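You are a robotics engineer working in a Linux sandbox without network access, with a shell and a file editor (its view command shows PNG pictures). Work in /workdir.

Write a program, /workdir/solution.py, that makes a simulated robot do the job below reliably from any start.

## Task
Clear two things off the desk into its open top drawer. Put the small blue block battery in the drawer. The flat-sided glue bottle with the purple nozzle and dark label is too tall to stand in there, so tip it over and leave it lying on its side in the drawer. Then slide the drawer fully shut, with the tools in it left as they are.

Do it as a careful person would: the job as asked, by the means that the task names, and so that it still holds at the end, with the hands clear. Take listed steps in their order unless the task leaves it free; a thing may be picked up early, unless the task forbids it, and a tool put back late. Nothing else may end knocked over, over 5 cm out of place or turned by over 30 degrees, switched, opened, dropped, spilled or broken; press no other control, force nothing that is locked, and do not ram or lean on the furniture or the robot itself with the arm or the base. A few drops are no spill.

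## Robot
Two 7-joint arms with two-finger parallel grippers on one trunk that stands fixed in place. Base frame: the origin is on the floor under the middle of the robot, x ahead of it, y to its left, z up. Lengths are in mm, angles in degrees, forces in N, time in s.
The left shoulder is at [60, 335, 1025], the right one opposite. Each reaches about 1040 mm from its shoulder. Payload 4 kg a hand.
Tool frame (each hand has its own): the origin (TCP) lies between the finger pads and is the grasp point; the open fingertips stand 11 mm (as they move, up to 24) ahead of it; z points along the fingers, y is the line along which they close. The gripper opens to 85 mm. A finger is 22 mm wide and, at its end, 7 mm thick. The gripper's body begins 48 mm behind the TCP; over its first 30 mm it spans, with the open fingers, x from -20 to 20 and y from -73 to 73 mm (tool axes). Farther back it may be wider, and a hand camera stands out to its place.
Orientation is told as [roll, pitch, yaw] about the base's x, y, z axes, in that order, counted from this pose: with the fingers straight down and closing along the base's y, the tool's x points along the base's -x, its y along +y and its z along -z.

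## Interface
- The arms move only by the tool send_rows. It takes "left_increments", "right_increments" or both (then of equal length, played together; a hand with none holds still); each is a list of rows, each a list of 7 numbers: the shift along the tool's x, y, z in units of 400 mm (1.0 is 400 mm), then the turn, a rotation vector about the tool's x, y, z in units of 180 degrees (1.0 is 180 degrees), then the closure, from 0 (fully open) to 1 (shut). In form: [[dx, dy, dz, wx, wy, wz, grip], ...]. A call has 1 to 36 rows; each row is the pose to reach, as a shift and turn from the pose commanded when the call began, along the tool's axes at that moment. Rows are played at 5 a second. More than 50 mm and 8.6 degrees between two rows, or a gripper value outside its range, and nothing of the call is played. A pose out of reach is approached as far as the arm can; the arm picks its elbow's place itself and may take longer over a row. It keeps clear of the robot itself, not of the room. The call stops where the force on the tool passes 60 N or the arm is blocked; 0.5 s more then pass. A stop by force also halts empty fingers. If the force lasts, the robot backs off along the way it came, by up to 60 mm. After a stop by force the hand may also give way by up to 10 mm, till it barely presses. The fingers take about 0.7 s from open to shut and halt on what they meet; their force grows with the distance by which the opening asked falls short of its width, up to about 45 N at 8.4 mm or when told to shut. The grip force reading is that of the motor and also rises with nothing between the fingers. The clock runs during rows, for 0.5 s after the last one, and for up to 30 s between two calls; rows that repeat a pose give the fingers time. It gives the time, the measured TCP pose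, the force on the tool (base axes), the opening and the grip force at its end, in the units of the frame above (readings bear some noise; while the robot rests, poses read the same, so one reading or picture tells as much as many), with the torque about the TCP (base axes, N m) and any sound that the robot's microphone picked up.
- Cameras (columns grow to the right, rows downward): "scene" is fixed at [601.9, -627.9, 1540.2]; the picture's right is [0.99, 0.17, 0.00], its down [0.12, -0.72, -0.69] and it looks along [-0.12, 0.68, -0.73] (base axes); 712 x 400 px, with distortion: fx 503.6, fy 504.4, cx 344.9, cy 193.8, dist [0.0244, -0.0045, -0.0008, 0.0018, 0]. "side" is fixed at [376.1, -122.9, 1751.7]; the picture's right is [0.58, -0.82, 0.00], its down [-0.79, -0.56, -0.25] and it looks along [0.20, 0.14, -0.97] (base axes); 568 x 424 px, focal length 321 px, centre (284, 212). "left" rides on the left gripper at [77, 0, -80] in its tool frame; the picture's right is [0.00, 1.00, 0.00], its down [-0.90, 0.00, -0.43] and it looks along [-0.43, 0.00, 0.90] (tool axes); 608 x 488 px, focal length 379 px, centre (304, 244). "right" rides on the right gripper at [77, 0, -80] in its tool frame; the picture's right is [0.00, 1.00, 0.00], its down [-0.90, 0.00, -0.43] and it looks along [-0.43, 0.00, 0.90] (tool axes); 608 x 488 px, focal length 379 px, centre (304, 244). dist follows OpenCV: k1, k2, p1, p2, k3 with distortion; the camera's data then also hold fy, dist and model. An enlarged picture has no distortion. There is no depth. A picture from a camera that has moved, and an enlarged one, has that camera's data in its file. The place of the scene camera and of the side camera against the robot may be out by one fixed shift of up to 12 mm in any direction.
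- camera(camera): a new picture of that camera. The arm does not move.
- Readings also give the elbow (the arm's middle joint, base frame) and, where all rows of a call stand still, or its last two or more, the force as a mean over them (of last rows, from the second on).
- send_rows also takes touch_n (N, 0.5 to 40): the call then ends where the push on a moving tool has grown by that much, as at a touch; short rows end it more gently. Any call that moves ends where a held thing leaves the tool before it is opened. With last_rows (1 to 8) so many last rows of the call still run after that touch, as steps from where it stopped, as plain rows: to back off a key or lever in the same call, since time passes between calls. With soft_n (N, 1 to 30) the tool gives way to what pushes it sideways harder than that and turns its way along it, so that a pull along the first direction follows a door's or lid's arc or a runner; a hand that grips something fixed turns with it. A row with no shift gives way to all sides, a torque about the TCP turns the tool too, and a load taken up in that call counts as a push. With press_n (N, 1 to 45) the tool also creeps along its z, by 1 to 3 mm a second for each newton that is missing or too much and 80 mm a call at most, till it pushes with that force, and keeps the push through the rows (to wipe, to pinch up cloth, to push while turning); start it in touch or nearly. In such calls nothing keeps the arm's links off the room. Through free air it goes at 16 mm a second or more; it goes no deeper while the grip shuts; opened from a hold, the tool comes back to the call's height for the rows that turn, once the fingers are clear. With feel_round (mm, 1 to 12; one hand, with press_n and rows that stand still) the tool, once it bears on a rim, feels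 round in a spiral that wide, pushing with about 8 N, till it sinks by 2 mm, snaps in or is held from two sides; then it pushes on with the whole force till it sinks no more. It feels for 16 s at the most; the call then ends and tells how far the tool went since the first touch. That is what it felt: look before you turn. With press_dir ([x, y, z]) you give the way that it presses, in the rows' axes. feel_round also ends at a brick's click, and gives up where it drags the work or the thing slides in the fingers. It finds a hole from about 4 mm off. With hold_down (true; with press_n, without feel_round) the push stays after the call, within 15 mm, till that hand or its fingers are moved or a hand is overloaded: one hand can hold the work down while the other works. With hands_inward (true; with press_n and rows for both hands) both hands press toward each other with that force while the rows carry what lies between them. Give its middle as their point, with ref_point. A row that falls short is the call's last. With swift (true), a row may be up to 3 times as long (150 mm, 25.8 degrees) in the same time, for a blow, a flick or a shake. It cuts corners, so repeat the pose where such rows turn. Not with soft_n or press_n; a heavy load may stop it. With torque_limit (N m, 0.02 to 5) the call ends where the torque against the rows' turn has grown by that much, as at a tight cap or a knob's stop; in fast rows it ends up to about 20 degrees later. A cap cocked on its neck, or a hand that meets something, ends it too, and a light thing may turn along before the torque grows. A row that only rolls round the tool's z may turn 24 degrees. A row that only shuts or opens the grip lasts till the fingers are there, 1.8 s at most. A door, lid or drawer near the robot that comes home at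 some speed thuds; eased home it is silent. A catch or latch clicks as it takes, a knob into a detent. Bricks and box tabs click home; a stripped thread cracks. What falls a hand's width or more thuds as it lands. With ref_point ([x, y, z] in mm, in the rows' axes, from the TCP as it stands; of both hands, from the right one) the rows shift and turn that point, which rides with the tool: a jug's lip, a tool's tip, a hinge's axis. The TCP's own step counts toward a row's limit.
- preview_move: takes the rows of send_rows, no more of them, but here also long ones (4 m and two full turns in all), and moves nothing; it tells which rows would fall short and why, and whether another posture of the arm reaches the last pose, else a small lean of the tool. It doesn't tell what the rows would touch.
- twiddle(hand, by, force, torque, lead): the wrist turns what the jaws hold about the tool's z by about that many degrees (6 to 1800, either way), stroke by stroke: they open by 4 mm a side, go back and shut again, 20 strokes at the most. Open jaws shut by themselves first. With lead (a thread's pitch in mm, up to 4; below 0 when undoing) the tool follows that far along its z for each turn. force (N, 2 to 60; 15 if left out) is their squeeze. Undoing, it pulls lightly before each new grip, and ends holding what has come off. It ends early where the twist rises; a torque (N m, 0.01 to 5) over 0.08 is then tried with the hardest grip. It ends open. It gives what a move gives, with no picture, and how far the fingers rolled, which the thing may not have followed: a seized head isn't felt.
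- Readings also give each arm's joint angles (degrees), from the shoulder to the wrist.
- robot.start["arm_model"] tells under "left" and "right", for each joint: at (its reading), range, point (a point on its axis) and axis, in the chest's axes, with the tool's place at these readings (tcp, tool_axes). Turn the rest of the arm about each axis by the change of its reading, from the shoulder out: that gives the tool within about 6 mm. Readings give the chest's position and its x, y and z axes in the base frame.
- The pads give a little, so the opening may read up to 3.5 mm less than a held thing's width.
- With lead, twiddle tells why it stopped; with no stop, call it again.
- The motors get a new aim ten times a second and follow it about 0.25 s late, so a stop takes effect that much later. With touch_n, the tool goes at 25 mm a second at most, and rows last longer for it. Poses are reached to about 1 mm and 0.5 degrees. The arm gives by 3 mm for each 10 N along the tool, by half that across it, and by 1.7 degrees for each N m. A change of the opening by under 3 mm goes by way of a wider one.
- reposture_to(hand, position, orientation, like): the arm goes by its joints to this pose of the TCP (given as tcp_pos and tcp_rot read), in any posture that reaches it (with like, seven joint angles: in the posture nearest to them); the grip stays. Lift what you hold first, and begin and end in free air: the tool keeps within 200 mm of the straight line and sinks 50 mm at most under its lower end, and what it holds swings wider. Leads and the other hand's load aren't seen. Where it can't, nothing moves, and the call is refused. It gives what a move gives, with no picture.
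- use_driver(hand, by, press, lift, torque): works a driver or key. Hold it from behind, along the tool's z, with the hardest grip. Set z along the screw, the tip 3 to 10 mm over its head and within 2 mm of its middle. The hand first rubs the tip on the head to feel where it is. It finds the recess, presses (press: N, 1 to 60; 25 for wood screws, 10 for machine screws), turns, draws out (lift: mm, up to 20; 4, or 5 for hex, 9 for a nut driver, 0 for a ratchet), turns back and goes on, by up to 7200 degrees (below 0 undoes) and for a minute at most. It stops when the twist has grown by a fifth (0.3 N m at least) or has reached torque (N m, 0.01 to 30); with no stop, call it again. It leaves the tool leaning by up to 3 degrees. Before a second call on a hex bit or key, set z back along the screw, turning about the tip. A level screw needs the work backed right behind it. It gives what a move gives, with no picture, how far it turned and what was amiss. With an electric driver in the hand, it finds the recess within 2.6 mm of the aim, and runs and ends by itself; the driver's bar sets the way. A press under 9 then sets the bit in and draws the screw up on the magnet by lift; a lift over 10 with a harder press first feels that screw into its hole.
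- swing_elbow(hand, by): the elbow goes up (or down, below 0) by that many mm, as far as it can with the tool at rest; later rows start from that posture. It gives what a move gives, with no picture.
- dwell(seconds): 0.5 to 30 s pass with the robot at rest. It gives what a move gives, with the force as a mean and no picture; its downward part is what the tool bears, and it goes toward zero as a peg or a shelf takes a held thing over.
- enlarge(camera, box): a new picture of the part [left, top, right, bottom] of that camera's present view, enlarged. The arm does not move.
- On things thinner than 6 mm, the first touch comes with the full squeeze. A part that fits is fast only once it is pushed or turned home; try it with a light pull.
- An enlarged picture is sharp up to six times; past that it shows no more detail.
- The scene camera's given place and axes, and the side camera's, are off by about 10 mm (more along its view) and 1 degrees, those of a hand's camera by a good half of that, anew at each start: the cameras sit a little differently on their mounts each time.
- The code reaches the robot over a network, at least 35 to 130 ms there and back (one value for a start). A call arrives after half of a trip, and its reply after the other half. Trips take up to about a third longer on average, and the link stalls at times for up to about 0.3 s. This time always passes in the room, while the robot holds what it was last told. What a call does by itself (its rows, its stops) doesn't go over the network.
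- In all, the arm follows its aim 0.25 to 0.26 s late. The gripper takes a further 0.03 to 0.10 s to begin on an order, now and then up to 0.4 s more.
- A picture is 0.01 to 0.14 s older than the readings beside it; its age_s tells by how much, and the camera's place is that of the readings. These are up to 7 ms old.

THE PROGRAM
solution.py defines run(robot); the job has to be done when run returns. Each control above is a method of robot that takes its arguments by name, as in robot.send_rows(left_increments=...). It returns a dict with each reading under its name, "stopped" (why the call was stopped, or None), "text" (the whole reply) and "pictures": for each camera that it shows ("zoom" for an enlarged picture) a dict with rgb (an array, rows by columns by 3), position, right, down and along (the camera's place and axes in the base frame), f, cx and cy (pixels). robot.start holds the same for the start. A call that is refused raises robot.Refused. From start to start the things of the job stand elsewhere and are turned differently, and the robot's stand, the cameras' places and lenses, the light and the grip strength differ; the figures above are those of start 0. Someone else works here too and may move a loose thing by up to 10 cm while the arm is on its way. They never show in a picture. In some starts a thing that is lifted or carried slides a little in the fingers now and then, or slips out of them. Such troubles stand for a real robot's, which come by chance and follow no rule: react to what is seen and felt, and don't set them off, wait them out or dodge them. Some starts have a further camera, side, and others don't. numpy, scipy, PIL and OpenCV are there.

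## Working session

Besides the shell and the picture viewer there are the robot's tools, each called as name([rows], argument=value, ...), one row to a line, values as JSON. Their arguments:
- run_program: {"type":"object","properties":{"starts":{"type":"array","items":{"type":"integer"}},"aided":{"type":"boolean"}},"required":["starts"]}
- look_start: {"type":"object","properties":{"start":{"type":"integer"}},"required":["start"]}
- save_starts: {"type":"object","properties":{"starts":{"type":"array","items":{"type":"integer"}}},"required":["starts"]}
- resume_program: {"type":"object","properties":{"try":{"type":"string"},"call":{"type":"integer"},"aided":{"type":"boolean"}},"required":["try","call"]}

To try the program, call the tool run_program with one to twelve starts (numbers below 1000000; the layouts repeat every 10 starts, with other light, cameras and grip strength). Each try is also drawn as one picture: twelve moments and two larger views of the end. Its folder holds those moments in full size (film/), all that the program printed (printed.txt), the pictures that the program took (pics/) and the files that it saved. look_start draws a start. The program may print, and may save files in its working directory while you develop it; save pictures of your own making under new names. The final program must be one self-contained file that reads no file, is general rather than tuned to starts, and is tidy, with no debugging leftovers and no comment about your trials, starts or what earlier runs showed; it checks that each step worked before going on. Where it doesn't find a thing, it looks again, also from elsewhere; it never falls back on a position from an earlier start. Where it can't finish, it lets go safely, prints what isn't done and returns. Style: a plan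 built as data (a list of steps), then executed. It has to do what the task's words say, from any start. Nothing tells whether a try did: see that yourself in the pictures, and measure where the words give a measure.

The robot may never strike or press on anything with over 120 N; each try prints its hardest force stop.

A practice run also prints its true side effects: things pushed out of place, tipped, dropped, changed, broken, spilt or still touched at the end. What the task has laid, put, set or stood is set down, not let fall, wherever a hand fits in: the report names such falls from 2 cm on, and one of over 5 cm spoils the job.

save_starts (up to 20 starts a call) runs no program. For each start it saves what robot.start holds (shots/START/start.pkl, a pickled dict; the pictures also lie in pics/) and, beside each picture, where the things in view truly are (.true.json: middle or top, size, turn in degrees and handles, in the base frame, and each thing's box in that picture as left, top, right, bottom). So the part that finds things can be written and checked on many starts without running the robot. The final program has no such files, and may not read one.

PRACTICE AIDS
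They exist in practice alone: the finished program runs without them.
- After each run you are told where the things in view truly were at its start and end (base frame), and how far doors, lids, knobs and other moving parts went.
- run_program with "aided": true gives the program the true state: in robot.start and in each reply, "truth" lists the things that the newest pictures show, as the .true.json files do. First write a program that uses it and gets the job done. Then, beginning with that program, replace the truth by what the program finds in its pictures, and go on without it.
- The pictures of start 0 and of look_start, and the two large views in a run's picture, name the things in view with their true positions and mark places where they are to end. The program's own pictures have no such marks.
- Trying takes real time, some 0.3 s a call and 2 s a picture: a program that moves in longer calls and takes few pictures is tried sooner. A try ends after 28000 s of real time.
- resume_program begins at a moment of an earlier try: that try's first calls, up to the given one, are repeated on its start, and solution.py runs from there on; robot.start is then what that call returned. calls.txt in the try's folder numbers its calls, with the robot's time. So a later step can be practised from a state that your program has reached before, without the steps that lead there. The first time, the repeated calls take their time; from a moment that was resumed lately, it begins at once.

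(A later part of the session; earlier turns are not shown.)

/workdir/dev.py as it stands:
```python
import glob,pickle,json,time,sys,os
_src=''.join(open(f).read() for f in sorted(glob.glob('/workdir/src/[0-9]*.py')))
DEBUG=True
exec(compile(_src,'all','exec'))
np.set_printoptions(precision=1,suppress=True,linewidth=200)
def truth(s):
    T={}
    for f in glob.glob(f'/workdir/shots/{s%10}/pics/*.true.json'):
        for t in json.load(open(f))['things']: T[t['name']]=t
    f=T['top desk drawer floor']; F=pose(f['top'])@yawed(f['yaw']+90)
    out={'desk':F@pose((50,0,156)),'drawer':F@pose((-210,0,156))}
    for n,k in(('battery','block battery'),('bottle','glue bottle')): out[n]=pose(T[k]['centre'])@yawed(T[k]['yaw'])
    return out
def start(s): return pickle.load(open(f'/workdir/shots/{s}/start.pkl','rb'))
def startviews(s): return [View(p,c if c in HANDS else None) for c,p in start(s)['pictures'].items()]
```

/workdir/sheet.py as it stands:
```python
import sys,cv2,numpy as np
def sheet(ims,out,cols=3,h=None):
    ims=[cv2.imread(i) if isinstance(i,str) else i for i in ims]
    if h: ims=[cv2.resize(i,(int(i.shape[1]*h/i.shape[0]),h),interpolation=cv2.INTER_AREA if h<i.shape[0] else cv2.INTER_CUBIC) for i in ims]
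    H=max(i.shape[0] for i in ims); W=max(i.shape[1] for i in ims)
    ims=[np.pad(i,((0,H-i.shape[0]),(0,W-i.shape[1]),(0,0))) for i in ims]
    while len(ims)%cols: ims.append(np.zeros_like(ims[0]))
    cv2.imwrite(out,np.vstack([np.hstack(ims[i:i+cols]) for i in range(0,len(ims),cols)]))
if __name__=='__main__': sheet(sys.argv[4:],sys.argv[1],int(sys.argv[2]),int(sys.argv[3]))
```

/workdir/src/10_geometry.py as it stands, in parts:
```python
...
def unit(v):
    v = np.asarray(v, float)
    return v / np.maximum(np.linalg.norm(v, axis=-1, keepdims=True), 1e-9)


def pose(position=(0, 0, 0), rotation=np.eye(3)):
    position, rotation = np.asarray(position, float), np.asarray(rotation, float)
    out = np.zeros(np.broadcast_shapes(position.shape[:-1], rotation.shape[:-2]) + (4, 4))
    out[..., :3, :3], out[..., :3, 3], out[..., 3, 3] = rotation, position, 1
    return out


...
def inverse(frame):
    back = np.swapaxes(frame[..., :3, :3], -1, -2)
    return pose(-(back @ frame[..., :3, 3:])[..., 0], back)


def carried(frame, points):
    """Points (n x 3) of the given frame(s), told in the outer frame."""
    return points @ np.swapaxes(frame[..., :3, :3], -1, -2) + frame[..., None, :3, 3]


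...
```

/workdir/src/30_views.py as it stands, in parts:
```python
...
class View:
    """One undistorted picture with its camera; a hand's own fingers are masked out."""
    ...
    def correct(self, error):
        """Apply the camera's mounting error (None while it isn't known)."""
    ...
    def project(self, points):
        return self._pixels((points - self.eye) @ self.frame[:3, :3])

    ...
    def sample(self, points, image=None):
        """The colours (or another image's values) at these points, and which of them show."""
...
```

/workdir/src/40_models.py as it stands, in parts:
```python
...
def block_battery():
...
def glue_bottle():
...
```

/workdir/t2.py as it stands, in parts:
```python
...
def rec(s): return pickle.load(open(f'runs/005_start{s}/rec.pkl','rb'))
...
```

```bash
cd /workdir && head -20 runs/006_start0/printed.txt | cut -c1-220; cat > inhand.py <<'E'
from t2 import *
def load(run):
    D=pickle.load(open(f'runs/{run}/rec.pkl','rb')); V=[]
    for x in D['rec']:
        v=View(x['pic'],x['hand'],x['gap']); v.correct(D['errors'][x['hand']]); v.x=x; v.tag=x['tag']; V.append(v)
    return V,D
TH={'battery':block_battery(),'glue bottle':glue_bottle()}
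def draw(v,outline,P,im,col=(0,255,0)):
    eye=(inverse(P)@np.r_[v.eye,1])[:3]
    f,s=(np.sum(n*(eye-outline.middle),1)>0 for n in(outline.first,outline.second))
    for m in v.project(carried(P,outline.middle[f!=s])):
        if np.abs(m).max()<3000: cv2.circle(im,(int(round(m[0])),int(round(m[1]))),2,col,-1)
if __name__=='__main__':
    V,D=load(sys.argv[1]); ims=[]
    for v in V:
        if v.x['hold']:
            im=v.rgb[...,::-1].copy(); n,g=v.x['hold']; draw(v,TH[n].outline,v.x['tool']@inverse(g),im); im[~v.open]=im[~v.open]//2+60; ims.append(im)
    sheet(ims,'viz/s.png',3,400)
E
python inhand.py 006_start0
```

```text
   survey [0.4 0.5] 0.64 [ 691.7 -170.7  749.5] [ 431.8 -170.8  749.5]
   found battery 0.69 [701.9 166.5 772. ]
   found glue bottle 0.52 [862.1 249.5 809.5]
   stroke left 300->372 [ 29.   0. -23.] [ 0.  0. -1.] [-1.  0.  0.]
   force [ 3.   0.2 -0.1] None
   now 368.0 None [3.3, -0.1, -0.2]
   drawer 0.67 0.6983404250186709
   plan left cost 19.2 tried 1 w 17.5 grasp [-0.  0. 11.] [ 0.  0. -1.] cam -0.0 goal [-221.  -42. -134.] [0. 0. 1.] tilt 0->0 room 60.0 16.0 slack 67 45 turn 23
   confirm battery sure 0.64 [1.7 1.3]
   confirm battery sure 0.80 [1.7 0.8]
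   confirm battery sure 0.77 [2.2 0.7]
   refined [701.9 166.5 772. ] [701.7 168.4 772. ] [1.9 0.8]
   gap 17.6 34.2 [0.5, 0.3, 1.0]
   in hand sure 0.43 [ 0.4  0.  -6.9  0.  -3.5  0. ] 17.6
   in hand sure 0.54 [-3.5 -0.  -7.3 -0.  -4.9  0. ] 17.6
   in hand sure 0.50 [-3.2 -0.  -7.6  0.  -5.5  0. ] 17.6
   set down stopped in row 4 (left hand): the force on the tool changed by as much as was asked; the commanded pose now lies on the row's line, as far along as the tool got [1.9 1.3 9.1] [-0.5, -0.1, 0.0]
   rests [ 473.6 -211.7  616. ] [3.3 2.9]
   plan left cost 37.9 tried 1 w 42.0 grasp [12. -0. 18.] [-1.   0.  -0.3] cam 1.0 goal [125. 300.  60.] [0. 0. 1.] tilt 75->75 room 60.0 60.0 slack 163 169 turn 21
   confirm glue bottle sure 0.53 [0.7 0.9]
```

View /workdir/runs/006_start0/film.png

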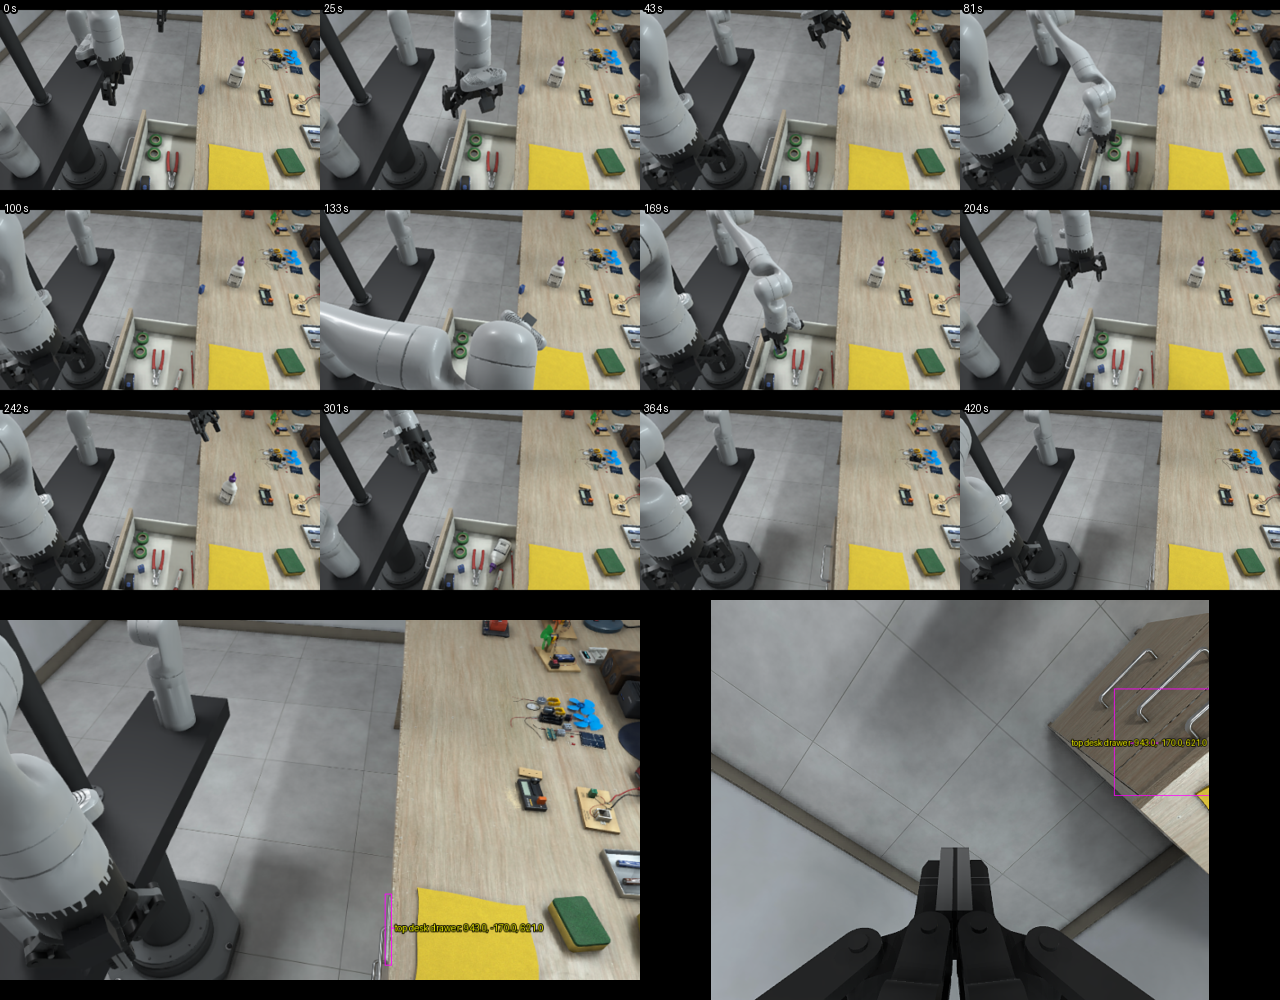

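View /workdir/viz/s.png

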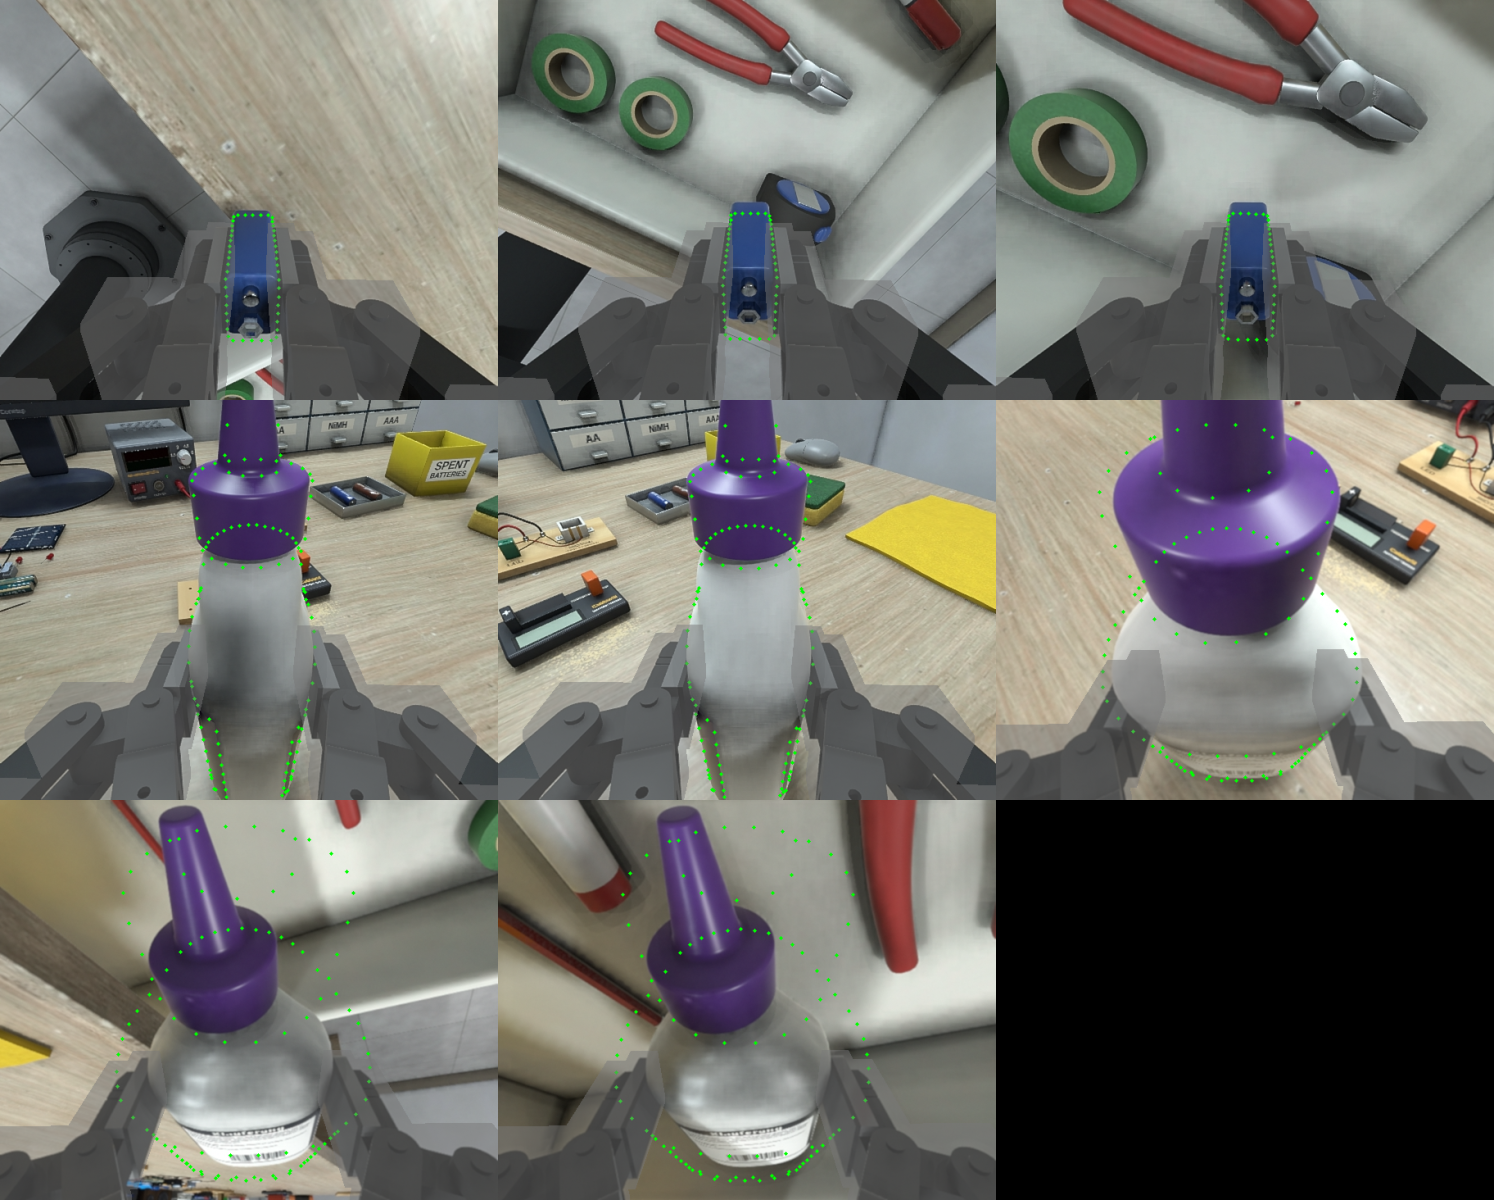

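```bash
cd /workdir && sed -n 160,182p runs/006_start0/calls.txt | cut -c1-200; cat > t11.py <<'E'
from inhand import *
V,D=load('006_start0'); G=TH['glue bottle']
H=[v for v in V if v.x['hold'] and v.x['hold'][0]=='glue bottle']
N=[v for v in V if v.tag=='confirm'][3:]
# profile of the purple part from near views with the bottle upright at its true place
T=truth(0); P=T['bottle']@pose((0,0,60-87.5))
ims=[]
for v in N[1:3]:
    side=unit(np.cross(Z,P[:3,3]-v.eye)); print('elev',np.degrees(np.arcsin(unit(v.eye-P[:3,3]-85*Z)[2])))
    r,z=np.meshgrid(np.arange(-40,40,.2),np.arange(125,20,-.2))
    c,_=v.sample(P[:3,3]+r[...,None]*side+z[...,None]*Z,v.rgb); im=c[...,::-1].copy()
    for zz in range(20,125,10): cv2.line(im,(0,int((125-zz)*5)),(400,int((125-zz)*5)),(0,255,0)); cv2.putText(im,str(zz),(0,int((125-zz)*5)),0,0.4,(0,0,255))
    for rr in range(-30,40,10): cv2.line(im,(int((rr+40)*5),0),(int((rr+40)*5),600),(0,255,0))
    ims.append(im)
sheet(ims,'viz/s.png',2)
E
python t11.py
```

```text
160 319.0 s preview_move
161 320.6 s send_rows
162 322.5 s send_rows
163 325.7 s send_rows
164 329.7 s send_rows
165 331.6 s send_rows
166 345.2 s send_rows
167 346.2 s dwell
168 347.8 s send_rows
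169 349.6 s send_rows
170 353.2 s send_rows
171 353.2 s preview_move
172 354.8 s send_rows
173 364.3 s reposture_to
174 364.4 s preview_move
175 365.7 s send_rows
176 365.8 s preview_move
177 369.9 s send_rows
178 371.9 s send_rows
179 375.6 s send_rows
180 377.1 s send_rows
181 381.7 s send_rows
182 381.7 s preview_move
elev 17.592926526714884
elev 18.887091098531734
```

View /workdir/viz/s.png

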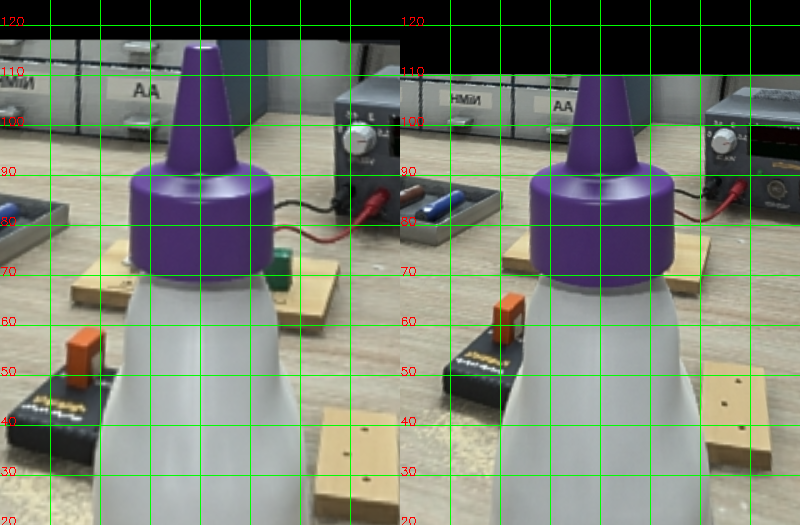

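```bash
cd /workdir && ls && wc -l src/*.py && cat src/10_geometry.py src/20_robot.py
```

```text
ana.py
ana2.py
base.py
build.sh
cam.py
dev.py
dev_tail.py
e_left0.npy
errs.pkl
geo.py
inhand.py
mont.py
ortho.py
pics
runs
sfm.py
sheet.py
shots
solution.py
src
start0
survey_main.py
t0.py
t1.py
t10.py
t11.py
t2.py
t3.py
t4.py
t5.py
t6.py
t7.py
t8.py
t9.py
viz
  123 src/10_geometry.py
  180 src/20_robot.py
  193 src/30_views.py
  113 src/40_models.py
  200 src/50_room.py
   62 src/60_look.py
  260 src/70_plan.py
  327 src/80_job.py
 1458 total
"""Put the block battery and the glue bottle (lying) into the desk drawer, then shut it.

Lengths are in mm, angles in degrees, forces in N.  Poses are 4 x 4 matrices in the base frame.
The desk frame stands on the desk top's front edge, over the middle of the drawer, with x pointing
into the desk and z up.
"""
import itertools
from dataclasses import dataclass
from functools import lru_cache

import cv2
import numpy as np
from scipy import ndimage
from scipy.optimize import least_squares
from scipy.spatial.transform import Rotation

HANDS = ("left", "right")
X, Y, Z = np.eye(3)


class Setback(Exception):
    """A step did not go as planned; it may be tried again."""


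# ---------------------------------------------------------------------------------- geometry

def unit(v):
    v = np.asarray(v, float)
    return v / np.maximum(np.linalg.norm(v, axis=-1, keepdims=True), 1e-9)


def pose(position=(0, 0, 0), rotation=np.eye(3)):
    position, rotation = np.asarray(position, float), np.asarray(rotation, float)
    out = np.zeros(np.broadcast_shapes(position.shape[:-1], rotation.shape[:-2]) + (4, 4))
    out[..., :3, :3], out[..., :3, 3], out[..., 3, 3] = rotation, position, 1
    return out


def turn(vector):
    """The pose(s) that turn by the given rotation vector(s), in degrees."""
    vector = np.asarray(vector, float)
    matrices = Rotation.from_rotvec(vector.reshape(-1, 3), degrees=True).as_matrix()
    return pose(rotation=matrices.reshape(vector.shape[:-1] + (3, 3)))


def yawed(angles):
    return turn(np.asarray(angles, float)[..., None] * Z)


def facing(position, z_axis, x_hint):
    z_axis = unit(z_axis)
    y_axis = unit(np.cross(z_axis, x_hint))
    return pose(position, np.stack([np.cross(y_axis, z_axis), y_axis, z_axis], -1))


def inverse(frame):
    back = np.swapaxes(frame[..., :3, :3], -1, -2)
    return pose(-(back @ frame[..., :3, 3:])[..., 0], back)


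def carried(frame, points):
    """Points (n x 3) of the given frame(s), told in the outer frame."""
    return points @ np.swapaxes(frame[..., :3, :3], -1, -2) + frame[..., None, :3, 3]


def raised(frame, by):
    return pose(by * Z) @ frame


def backed(tool, by):
    """The tool pose, drawn back along its fingers."""
    return tool @ pose(-by * Z)


def at_height(frame, height):
    return raised(frame, height - frame[2, 3])


def difference(start, end):
    """The shift and the rotation vector from one pose to another, in the first one's axes."""
    step = inverse(start) @ end
    spin = Rotation.from_matrix(step[..., :3, :3].reshape(-1, 3, 3)).as_rotvec(degrees=True)
    return step[..., :3, 3], spin.reshape(step.shape[:-2] + (3,))


def apart(start, end):
    return tuple(np.linalg.norm(part, axis=-1) for part in difference(start, end))


def between(start, end, shares):
    shift, spin = difference(start, end)
    shares = np.asarray(shares, float)[:, None]
    return start @ pose(shares * shift) @ turn(shares * spin)


def densified(path, mm=20, degrees=8):
    parts = [path[0][None]]
    for start, end in zip(path, path[1:]):
        shift, spin = apart(start, end)
        count = int(np.ceil(max(shift / mm, spin / degrees, 1e-3)))
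        parts.append(between(start, end, np.arange(1, count + 1) / count))
    return np.concatenate(parts)


def grid(*axes):
    return np.stack(np.meshgrid(*axes, indexing="ij"), -1).reshape(-1, len(axes)).astype(float)


def corners(low, high):
    return grid(*zip(low, high))


def box_edges(low, high, spacing):
    """Points along the twelve edges of a box, with each edge's direction and two face normals."""
    low, high, found = np.array(low, float), np.array(high, float), []
    for axis, first, second in itertools.product(range(3), (-1, 1), (-1, 1)):
        along, a, b = np.roll(np.eye(3), -axis, 0)
        count = int(np.ceil((high - low)[axis] / spacing))
        start = np.where(first * a + second * b > 0, high, low)
        piece = along * (high - low) / count
        found += [(start + (k + 0.5) * piece, piece, first * a, second * b) for k in range(count)]
    return np.array(found)


# ------------------------------------------------------------------------------------- robot

FINGERS_DOWN = np.diag([-1.0, 1.0, -1.0])
OPEN = 85.0
WRIST_BACK = 310.0
CAMERA_MOUNT = facing((77, 0, -80), (-0.4315, 0, 0.9021), Y)
SWIVELS = (0, 25, 50)
ROBOT_STAND = ((-90, -470, 0), (180, 470, 760))


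def tip_reach(gap):
    """How far the fingertips stand ahead of the TCP at this opening."""
    return float(np.interp(gap, (0, 21, 42, 65, 85), (24, 23.5, 21.5, 17, 11)))


def finger_boxes(gap):
    """Pad, finger, its link and the knuckle, on both sides, as boxes in the tool frame."""
    inner, tip, knuckle = gap / 2, tip_reach(gap), np.interp(gap, (0, 65), (63, 73))
    boxes = [((-11, inner, tip - 37), (11, inner + 7, tip)),
             ((-11, inner + 7, tip - 42), (11, inner + 14, tip - 6)),
             ((-18, inner, tip - 58), (18, inner + 30, tip - 42)),
             ((-18, 40, -92), (18, knuckle, -48))]
    return boxes + [((a[0], -b[1], a[2]), (b[0], -a[1], b[2])) for a, b in boxes]


@lru_cache
def hand_balls(gap):
    """Balls (x, y, z, radius) that cover the hand and wrist, in the tool frame."""
    body = [((-20, -40, -100), (20, 40, -48)), ((-55, -18, -119), (-30, 18, -82)),
            ((66, -13, -114), (99, 13, -82)), ((35, -47, -165), (80, 47, -140))]
    points = np.concatenate([part for box in finger_boxes(gap) + body
                             for part in (corners(*box), box_edges(*box, 28)[:, 0])])
    wrist = [(0, 0, z, 40) for z in range(-125, -260, -22)] + [(0, 0, -305, 60)]
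    return np.vstack([np.c_[points, np.zeros(len(points))], wrist])


class Arm:
    """A shoulder-elbow-wrist model of one arm, to rank poses before the robot previews them."""

    def __init__(self, hand, start):
        model = start["arm_model"][hand]
        points = np.array(model["point"]) + start["chest position"]
        self.side = 1 if hand == "left" else -1
        self.shoulder = points[1]
        self.upper = np.linalg.norm(points[3] - points[1])
        self.fore = np.linalg.norm(points[5] - points[3])
        self.limits = np.array(model["range"])

    def span(self, poses):
        return poses[..., :3, 3] - WRIST_BACK * poses[..., :3, 2] - self.shoulder

    def joints(self, poses, swivel):
        """Joint angles and the elbow's place, with the elbow swung outward from straight up."""
        span = self.span(poses)
        length = np.clip(np.linalg.norm(span, axis=-1, keepdims=True),
                         self.upper - self.fore + 1, self.upper + self.fore - 1)
        line = unit(span)
        left = unit(np.cross(Z, line))
        angle = np.radians(swivel) * self.side
        bulge = np.cos(angle) * np.cross(line, left) + np.sin(angle) * left
        ahead = (self.upper ** 2 - self.fore ** 2 + length ** 2) / (2 * length)
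        elbow = ahead * line + np.sqrt(np.maximum(self.upper ** 2 - ahead ** 2, 0)) * bulge
        hinge = np.cross(bulge, line)
        upper, fore = (facing((0, 0, 0), d, np.cross(hinge, d))[..., :3, :3]
                       for d in (elbow, length * line - elbow))
        hand = np.swapaxes(fore, -1, -2) @ poses[..., :3, :3] @ np.diag([-1.0, -1.0, 1.0])
        bend = np.arccos(np.clip(np.sum(upper[..., 2] * fore[..., 2], -1), -1, 1))
        angles = np.stack([*self._roll_bend_roll(upper), bend, *self._roll_bend_roll(hand)], -1)
        signs = (-self.side, 1, self.side, 1, self.side, 1, self.side)
        return np.degrees(angles) * signs, elbow + self.shoulder

    @staticmethod
    def _roll_bend_roll(r):
        return (np.arctan2(r[..., 1, 2], r[..., 0, 2]), np.arccos(np.clip(r[..., 2, 2], -1, 1)),
                np.arctan2(r[..., 2, 1], -r[..., 2, 0]))

    def slack(self, poses):
        """How far (about in mm) the poses lie within the arm's reach."""
        stretch = self.upper + self.fore - np.linalg.norm(self.span(poses), axis=-1)
        bends = [(self.limits[1::2, 1] - self.joints(poses, swivel)[0][..., 1::2]).min(-1)
                 for swivel in SWIVELS[::2]]
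        return np.minimum(stretch, 3 * np.max(bends, 0))

    def drawn_in(self, frame, spare=40):
        """The pose, moved level toward the shoulder if the arm would be too far stretched there."""
        span = self.span(frame)
        level = np.sqrt(max((self.upper + self.fore - spare) ** 2 - span[2] ** 2, 0))
        return pose(-max(np.hypot(*span[:2]) - level, 0) * unit(span * (1, 1, 0))) @ frame

    def postures(self, path):
        """(margin in degrees, joint angles at the start) of postures to follow a path, best first."""
        poses, found = densified(path, 20, 4), []
        for swivel, flipped in itertools.product(SWIVELS, (False, True)):
            angles = self.joints(poses, swivel)[0]
            if flipped:
                angles = angles * (1, 1, 1, 1, 1, -1, 1) + (0, 0, 0, 0, 180, 0, 180)
            angles = np.unwrap((angles + 180) % 360 - 180, period=360, axis=0)
            margin = (self.limits[:, 1] - np.abs(angles)).min(0)
            found.append((min(margin[::2].min(), 3 * margin[1::2].min()), angles[0]))
        return sorted(found, key=lambda item: -item[0])


class Driver:
    """Moves the hands along paths of poses and keeps the latest readings."""

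    def __init__(self, robot):
        self.robot = robot
        self.readings = dict(robot.start)
        self.arms = {hand: Arm(hand, robot.start) for hand in HANDS}
        self.asked_gap = {hand: self.gap(hand) for hand in HANDS}

    def tool(self, hand):
        rotation = Rotation.from_euler("xyz", self.readings[hand + "_tcp_rot"], degrees=True)
        return pose(self.readings[hand + "_tcp_pos"], rotation.as_matrix() @ FINGERS_DOWN)

    def gap(self, hand):
        return self.readings[hand + "_finger_gap"]

    def _call(self, control, **arguments):
        try:
            reply = getattr(self.robot, control)(**arguments)
        except self.robot.Refused as refusal:
            raise Setback(f"the robot refused {control}: {refusal}") from None
        self.readings.update(reply)
        return reply

    def _rows(self, hand, poses):
        shift, spin = difference(self.tool(hand), np.asarray(poses))
        closure = np.full(len(shift), np.clip(1 - self.asked_gap[hand] / OPEN, 0, 1))
        return {hand + "_increments": np.c_[shift / 400, spin / 180, closure].tolist()}

    def can_follow(self, hand, path):
        poses = densified([self.tool(hand), *path], 400, 60)[1:]
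        try:
            reply = self._call("preview_move", **self._rows(hand, poses))
        except Setback:
            return False
        return "fall short" not in reply["text"]

    def move(self, hand, path, speed=220, **guard):
        """Go along the path, easing in and out.  Returns why it stopped early, if it did."""
        poses = densified([self.tool(hand), *path], speed / 100, min(0.3, 0.05 + speed / 500))
        shift, spin = apart(poses[:-1], poses[1:])
        rows = np.cumsum(np.maximum(shift / (speed / 5), spin / min(7.5, 1 + speed / 25)))
        calls = int(max(rows[-1] / 32, spin.sum() / 170)) + 1
        count = int(rows[-1] / calls) + 3
        pace = np.minimum(np.minimum(np.arange(1, count + 1), np.arange(count, 0, -1)), 3)
        for call in range(calls):
            marks = rows[-1] * (call + np.r_[np.cumsum(pace) / pace.sum(), 1]) / calls
            aims = poses[1 + np.minimum(np.searchsorted(rows, marks), len(rows) - 1)]
            stopped = self._call("send_rows", **self._rows(hand, aims), **guard)["stopped"]
            if stopped or np.greater(apart(self.tool(hand), aims[-1]), (8, 3)).any():
                return stopped or "it fell short"
        return None

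    def follow(self, hand, path, speed=220, **guard):
        stopped = self.move(hand, path, speed, **guard)
        if stopped:
            raise Setback(f"the {hand} hand was stopped on its way: {stopped}")

    def reposture(self, hand, target, like):
        angles = Rotation.from_matrix(target[:3, :3] @ FINGERS_DOWN).as_euler("xyz", degrees=True)
        reply = self._call("reposture_to", hand=hand, position=target[:3, 3].tolist(),
                           orientation=angles.tolist(), like=[float(a) for a in like])
        if reply["stopped"]:
            raise Setback(f"the {hand} arm was stopped: {reply['stopped']}")

    def set_gap(self, hand, gap):
        self.asked_gap[hand] = gap
        self._call("send_rows", **self._rows(hand, [self.tool(hand)] * 3))
        return self.gap(hand)

    def rest(self, hand):
        """Wait a moment; returns the mean force on the tool."""
        return np.array(self._call("dwell", seconds=0.5)[hand + "_mean force"])

    def picture(self, camera):
        return self._call("camera", camera=camera)["pictures"][camera]
```

```bash
cd /workdir && cat src/30_views.py src/40_models.py
```

```text
# ---------------------------------------------------------------------------------- pictures

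WARM, BLUE, PURPLE, DARK, ANY = range(5)


class View:
    """One undistorted picture with its camera; a hand's own fingers are masked out."""

    def __init__(self, picture, hand=None, gap=OPEN):
        self.hand, self.gap = hand, gap
        self.given = pose(picture["position"],
                          np.stack([picture[k] for k in ("right", "down", "along")], 1))
        self.focal = np.array([picture["f"], picture.get("fy", picture["f"])])
        self.centre = np.array([picture["cx"], picture["cy"]]) - 0.5
        self.rgb = np.ascontiguousarray(picture["rgb"])
        if "dist" in picture:
            lens = np.vstack([np.c_[np.diag(self.focal), self.centre], Z])
            self.rgb = cv2.undistort(self.rgb, lens, np.array(picture["dist"], float))
        r, g, b = cv2.split(np.log(cv2.GaussianBlur(self.rgb.astype(np.float32), (0, 0), 0.7) + 12))
        self.colours = cv2.merge([r - b, np.minimum(b - g, 2 * (g - r) + 0.1),
                                  np.minimum(r - g, b - g), -(r + g + b) / 3])
        self._features = None
        self.correct(None)

    def correct(self, error):
        """Apply the camera's mounting error (None while it isn't known)."""
        offset = np.eye(4) if error is None else pose(error[:3]) @ turn(error[3:])
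        self.frame = self.given @ offset
        self.eye = self.frame[:3, 3]
        fingers = np.zeros(self.rgb.shape[:2], np.uint8)
        if self.hand:
            for box in finger_boxes(self.gap):
                seen = carried(inverse(CAMERA_MOUNT @ offset), corners(*box))
                cv2.fillConvexPoly(fingers, cv2.convexHull(np.int32(self._pixels(seen))), 1)
            fingers = cv2.dilate(fingers, np.ones((45 if error is None else 11,) * 2, np.uint8))
        self.open = fingers == 0

    def _pixels(self, seen):
        return seen[..., :2] / np.maximum(seen[..., 2:], 1.0) * self.focal + self.centre

    def project(self, points):
        return self._pixels((points - self.eye) @ self.frame[:3, :3])

    def sights(self, pixels):
        """Unit directions of pixels in the camera's own axes."""
        flat = (np.asarray(pixels, float) - self.centre) / self.focal
        return unit(np.concatenate([flat, np.ones(flat.shape[:-1] + (1,))], -1))

    def ray(self, pixels):
        return self.sights(pixels) @ self.frame[:3, :3].T

    def at_level(self, pixel, height):
        ray = self.ray(pixel)
        return self.eye + ray * (height - self.eye[2]) / min(ray[2], -1e-3)

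    def sample(self, points, image=None):
        """The colours (or another image's values) at these points, and which of them show."""
        pixels = self.project(points.reshape(-1, 3)).astype(np.float32)
        size = self.open.shape[::-1]
        cells = np.clip(pixels + 0.5, 0, np.subtract(size, 1)).astype(int)
        shows = ((pixels > 1) & (pixels < np.subtract(size, 2))).all(1)
        shows &= self.open[cells[:, 1], cells[:, 0]]
        rows = np.pad(pixels, ((0, 1024 - len(pixels) % 1024), (0, 0))).reshape(-1, 1024, 2)
        values = cv2.remap(self.colours if image is None else image, rows, None, cv2.INTER_LINEAR)
        values = values.reshape(rows.size // 2, -1)[:len(pixels)]
        return values.reshape(points.shape[:-1] + values.shape[-1:]), shows.reshape(points.shape[:-1])

    def blobs(self, channel, level):
        """(pixel, area) of the patches in which a colour channel passes the level."""
        mask = np.uint8((self.colours[..., channel] > level) & self.open)
        mask = cv2.morphologyEx(mask, cv2.MORPH_CLOSE, np.ones((5, 5), np.uint8))
        _, _, stats, middles = cv2.connectedComponentsWithStats(mask)
        return [(m, s[4]) for m, s in zip(middles[1:], stats[1:]) if s[4] >= 12]

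    def features(self):
        if self._features is None:
            grey = cv2.cvtColor(self.rgb, cv2.COLOR_RGB2GRAY)
            sift = cv2.SIFT_create(1500, contrastThreshold=0.01, enable_precise_upscale=True)
            points, descriptors = sift.detectAndCompute(grey, np.uint8(self.open))
            self._features = self.sights(np.reshape([p.pt for p in points], (-1, 2))), descriptors
        return self._features


def sight_errors(first, second, a, b):
    """By how many degrees matched lines of sight from two camera poses miss each other."""
    a, b = a @ first[:3, :3].T, b @ second[:3, :3].T
    baseline = unit(second[:3, 3] - first[:3, 3])
    across_a, across_b = np.cross(baseline, a), np.cross(baseline, b)
    return np.degrees(np.sum(across_a * b, 1) / np.sqrt(np.sum(across_a ** 2 + across_b ** 2, 1)))


def matched_sights(first, second):
    (a, a_marks), (b, b_marks) = first.features(), second.features()
    if min(len(a), len(b)) < 2 or np.linalg.norm(first.eye - second.eye) < 30:
        return a[:0], b[:0]
    pairs = np.array([(best.queryIdx, best.trainIdx)
                      for best, other in cv2.BFMatcher().knnMatch(a_marks, b_marks, k=2)
                      if best.distance < 0.78 * other.distance], int).reshape(-1, 2)
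    a, b = a[pairs[:, 0]], b[pairs[:, 1]]
    plausible = np.abs(sight_errors(first.given, second.given, a, b)) < 2
    return a[plausible], b[plausible]


def mounting_errors(views):
    """Each hand camera's error (shift, turn) that makes the views agree, and its doubt in mm."""
    pairs = [(first, second, *matched_sights(first, second))
             for first, second in itertools.combinations(views, 2)]
    pairs = [pair for pair in pairs if len(pair[2]) >= 8]
    usual = np.tile([5, 5, 5, 0.5, 0.5, 0.5], 2)
    noise = 0.05

    def misfit(errors):
        offset = {hand: pose(e[:3]) @ turn(e[3:]) for hand, e in zip(HANDS, errors.reshape(2, 6))}
        return np.concatenate([sight_errors(first.given @ offset[first.hand],
                                            second.given @ offset[second.hand], a, b) / noise
                               for first, second, a, b in pairs] + [errors / usual / 2])

    errors = np.zeros(12)
    for tolerance in (10, 3, 1):
        fit = least_squares(misfit, errors, loss="cauchy", f_scale=tolerance, x_scale=usual)
        errors = fit.x
    spread = np.sqrt(np.diag(np.linalg.inv(fit.jac.T @ fit.jac + np.diag(usual ** -2.0))))
    doubt = (spread / usual * 5).reshape(2, 6).max(1)
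    return dict(zip(HANDS, errors.reshape(2, 6))), dict(zip(HANDS, doubt))


class Outline:
    """Short edge pieces of a model, scored by the colour step that pictures show across them.

    A piece is (middle, extent, normal, normal) and counts where just one of its two faces is
    turned to the camera.  A marking on the surface has no second normal, and runs anticlockwise.
    """

    def __init__(self, *groups):
        """Each group is (pieces, the colour channel in which the inside stands out)."""
        pieces = np.concatenate([pieces for pieces, _ in groups])
        self.middle, self.piece, self.first, self.second = pieces.transpose(1, 0, 2)
        self.channel = np.concatenate([np.full(len(pieces), channel) for pieces, channel in groups])
        self.outward = np.where(self.second.any(1, keepdims=True), self.first + self.second,
                                np.cross(self.piece, self.first))

    def evidence(self, poses, view, probe):
        """For each pose: the summed colour steps, the length seen and the whole length (pixels)."""
        eyes = inverse(poses)[:, :3] @ np.r_[view.eye, 1]
        first, second = (eyes @ n.T > np.sum(n * self.middle, 1) for n in (self.first, self.second))
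        which, edge = np.nonzero(first != second)
        sight = self.middle[edge] - eyes[which]
        distance = np.linalg.norm(sight, axis=1)
        across = np.cross(self.piece[edge], sight) / distance[:, None]
        length = np.linalg.norm(across, axis=1) + 1e-9
        pixel = distance / view.focal[0]
        side = np.sign(np.sum(across * self.outward[edge], 1))
        across *= (side * np.maximum(probe, 1.3 * pixel) / length)[:, None]
        rotation = poses[which, :3, :3]
        middle = np.einsum("nij,nj->ni", rotation, self.middle[edge]) + poses[which, :3, 3]
        across = np.einsum("nij,nj->ni", rotation, across)
        (inside, outside), shows = view.sample(np.stack([middle - across, middle + across]))
        step = (inside - outside) / (0.12, 0.3, 0.25, 0.4)
        step = np.c_[step, np.hypot(step[:, WARM], 1.5 * step[:, DARK])]
        step = step[np.arange(len(edge)), self.channel[edge]]
        weight = length / np.maximum(pixel, 0.5)
        seen = weight * shows.all(0)
        return np.array([np.bincount(which, w, len(poses))
                         for w in (seen * step / np.sqrt(1 + step ** 2), seen, weight)])

    def score(self, poses, views, probe=1.0):
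        """The mean colour step along the outline, up to 1; parts out of sight weigh a little."""
        steps, seen, whole = sum(self.evidence(poses, view, probe) for view in views)
        return steps / (0.9 * seen + 0.1 * whole + 1)

    def fitted(self, start, views, spread, axes=np.eye(3), rounds=7):
        """The best pose near start and its score; spread bounds shift and turn along the axes."""
        random = np.random.default_rng(0)
        spread = np.array(spread, float)
        count = 20 * np.count_nonzero(spread)
        pivot = pose(start[:3, 3], axes)
        size = np.percentile(np.linalg.norm(self.middle, axis=1), 50)

        def varied(changes):
            return pivot @ pose(changes[:, :3]) @ turn(changes[:, 3:]) @ inverse(pivot) @ start

        mean = np.zeros(6)
        for _ in range(rounds):
            changes = np.vstack([mean, mean + spread * random.standard_normal((count, 6))])
            probe = min(6.0, 0.7 * max(spread[:3].max(), np.radians(spread[3:].max()) * size / 2))
            order = np.argsort(-self.score(varied(changes), views, probe))
            best = changes[order[:count // 7 + 2]]
            spread = 0.3 * spread + 0.7 * np.sqrt(np.mean((best - 0.5 * (mean + best.mean(0))) ** 2, 0))
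            mean = best.mean(0)
        found = varied(mean[None])
        return found[0], self.score(found, views, 1.5)[0]


# ------------------------------------------------------------------------------------ models

# The desk, in the desk frame; the drawer, in a frame that lies on the face of its front panel.
DESK_HEIGHT, DESK_THICKNESS, DESK_END = 750.0, 25.0, -230.0
DESK_WORK_DEPTH, DESK_WORK_WIDTH = 420.0, 760.0
PANEL_SHUT, FULL_TRAVEL = 40.0, 380.0
PANEL = ((0, -208, -183), (18, 208, -31))
HANDLE = ((-41, -86, -97), (0, 86, -83))
DRAWER_INSIDE, DRAWER_OUTSIDE, DRAWER_FRONT, DRAWER_BACK = 168.0, 180.0, 30.0, 400.0
DRAWER_RIM, DRAWER_FLOOR = -58.0, -156.0


def desk_edge_outline():
    edges = box_edges((0, -200, -DESK_THICKNESS), (700, 700, 0), 15)
    return Outline((edges[edges[:, 0, 0] == 0], WARM))


def drawer_outline():
    panel = box_edges(*PANEL, 12)
    panel = panel[(panel[:, 0, 2] > -110) | (panel[:, 0, 0] == 0)]
    walls = box_edges((40, -DRAWER_OUTSIDE, -168), (220, DRAWER_OUTSIDE, DRAWER_RIM - 3), 12)
    return Outline((panel, WARM), (walls[walls[:, 1, 0] > 0], ANY))


def lofted(sections, angles):
    """Rings of points round z, from rows of (z, half width, half thickness, squareness)."""
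    z, a, b, power = np.array(sections, float).T[..., None]
    cos, sin = np.cos(np.radians(angles)), np.sin(np.radians(angles))
    radius = (np.abs(cos) ** power + np.abs(sin) ** power) ** (-1 / power)
    return np.stack([a * radius * cos, b * radius * sin, z + 0 * cos], -1)


def ring_edges(rings):
    """Edge pieces of the closed surface through the rings, in the form that box_edges gives."""
    around, upward = np.roll(rings, -1, 1) - rings, np.diff(rings, axis=0)
    faces = unit(np.cross(around[:-1] + around[1:], upward + np.roll(upward, -1, 1)))
    capped = np.concatenate([faces[:1] * 0 - Z, faces, faces[:1] * 0 + Z])
    sides = np.stack([rings[:-1] + upward / 2, upward, faces, np.roll(faces, 1, 1)], 2)
    rims = np.stack([rings + around / 2, around, capped[:-1], capped[1:]], 2)
    return np.concatenate([sides, rims]).reshape(-1, 4, 3)


def label_edges(rings):
    """Edge pieces round a label that covers these (open) rings of an oval body."""
    loop = np.concatenate([rings[0, :-1], rings[:-1, -1], rings[-1, :0:-1], rings[:0:-1, 0]])
    piece = np.roll(loop, -1, 0) - loop
    middle = loop + piece / 2
    return np.stack([middle, piece, unit(middle * (0.4, 1, 0)), 0 * middle], 1)


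def grasps_round(closing_axis, approaches, points, depths):
    """Tool poses in a thing's frame, from both sides and with the camera either way round."""
    return np.array([side @ facing(point - depth * unit(way), way, np.cross(closing_axis, way) * sign)
                     for way, point, depth, sign, side in itertools.product(
                         approaches, np.array(points, float), depths, (1, -1), yawed([0, 180]))])


@dataclass(eq=False)
class Thing:
    """A loose thing; its z runs from foot to top."""
    name: str
    outline: Outline
    surface: np.ndarray      # points on its surface
    colour: int              # the channel in which it stands out ...
    core: np.ndarray         # ... at these points
    rests: tuple             # poses in which it rests on the plane z = 0
    stowed: tuple            # those of them to give it in the drawer
    grasps: np.ndarray       # tool poses in its frame, and for each of them ...
    widths: np.ndarray       # ... what lies between the pads
    drawbacks: np.ndarray    # ... and how much speaks against it
    squeeze: float           # by how much less than its width the fingers are asked to open
    pose: np.ndarray = None


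def pitched(way, angles):
    """The level direction, tipped downward by each of the angles."""
    angles = np.radians(angles)[:, None]
    return np.cos(angles) * way - np.sin(angles) * Z


def block_battery():
    half = np.array([13, 8.75, 22.5])
    rests = pose(22.5 * Z), pose(8.75 * Z) @ turn(90 * X), pose(13 * Z) @ turn(90 * Y)
    thin, thick = (grasps_round(closing, pitched(way, range(-90, 91, 15)), [(0, 0, 0)], (11, 15, 19))
                   for closing, way in ((Y, X), (X, Y)))
    grasps, widths = np.concatenate([thin, thick]), np.repeat([17.5, 26.0], len(thin))
    drawbacks = 0.7 * (np.linalg.norm(grasps[:, :3, 3], axis=1) - 11) + 0.1 * (widths - 17.5)
    return Thing("battery", Outline((box_edges(0.4 - half, half - 0.4, 4), BLUE)),
                 box_edges(-half, half, 9)[:, 0], BLUE, grid((-9, 0, 9), (-6, 0, 6), (-18, 0, 18)),
                 rests, rests, grasps, widths, drawbacks, 9.0)


def glue_bottle():
    def oval(heights):
        return [(z, 33, 21, 2.7) for z in heights]

    body = lofted([(-60, 30.5, 18.5, 2.7), *oval(np.linspace(-56, 35, 10)), (42, 30.8, 20.2, 2.6),
                   (50, 26, 17.3, 2.4), (60, 19.3, 15, 2.2), (69, 13.5, 13, 2)], range(0, 360, 12))
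    cap = lofted([(z, 14.5, 14.5, 2) for z in (72, 77, 83, 88.5)], range(0, 360, 18))
    nozzle = lofted([(91 + 6 * k, 7 - 0.9 * k, 7 - 0.9 * k, 2) for k in range(5)], range(0, 360, 36))
    front = lofted(oval(np.linspace(-45, 28, 10)), np.linspace(207.5, 332.5, 11))
    back = lofted(oval(np.linspace(-42, 17, 8)), np.linspace(36.5, 143.5, 9))
    outline = Outline((ring_edges(body), ANY), (ring_edges(cap), PURPLE), (ring_edges(nozzle), PURPLE),
                      (label_edges(front), DARK), (label_edges(back), DARK))
    surface = np.vstack([*body[[0, 1, 3, 5, 7, 9, 10, 12, 13], ::2], *cap[::3, ::2], *nozzle[2::2, ::2]])
    upright, flat = pose(60 * Z), pose(21 * Z) @ turn(-90 * X)
    wide = grasps_round(X, pitched(Y, [0, 8, 15, 22, 30]), [(0, 0, -2), (0, 0, 10)], (4,))
    narrow = grasps_round(Y, pitched(X, [15, 30]), [(0, 0, 15)], (12,))
    grasps, widths = np.concatenate([wide, narrow]), np.repeat([66.0, 42.0], [len(wide), len(narrow)])
    drawbacks = 0.1 * np.abs(grasps[:, 2, 3]) + 4.0 * (grasps[:, 2, 0] < 0)
    return Thing("glue bottle", outline, surface, PURPLE, grid((-7, 0, 7), (-7, 0, 7), (77, 85, 93)),
                 (upright, flat, flat @ yawed(180)), (flat, flat @ yawed(180)), grasps, widths, drawbacks, 7.0)
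```

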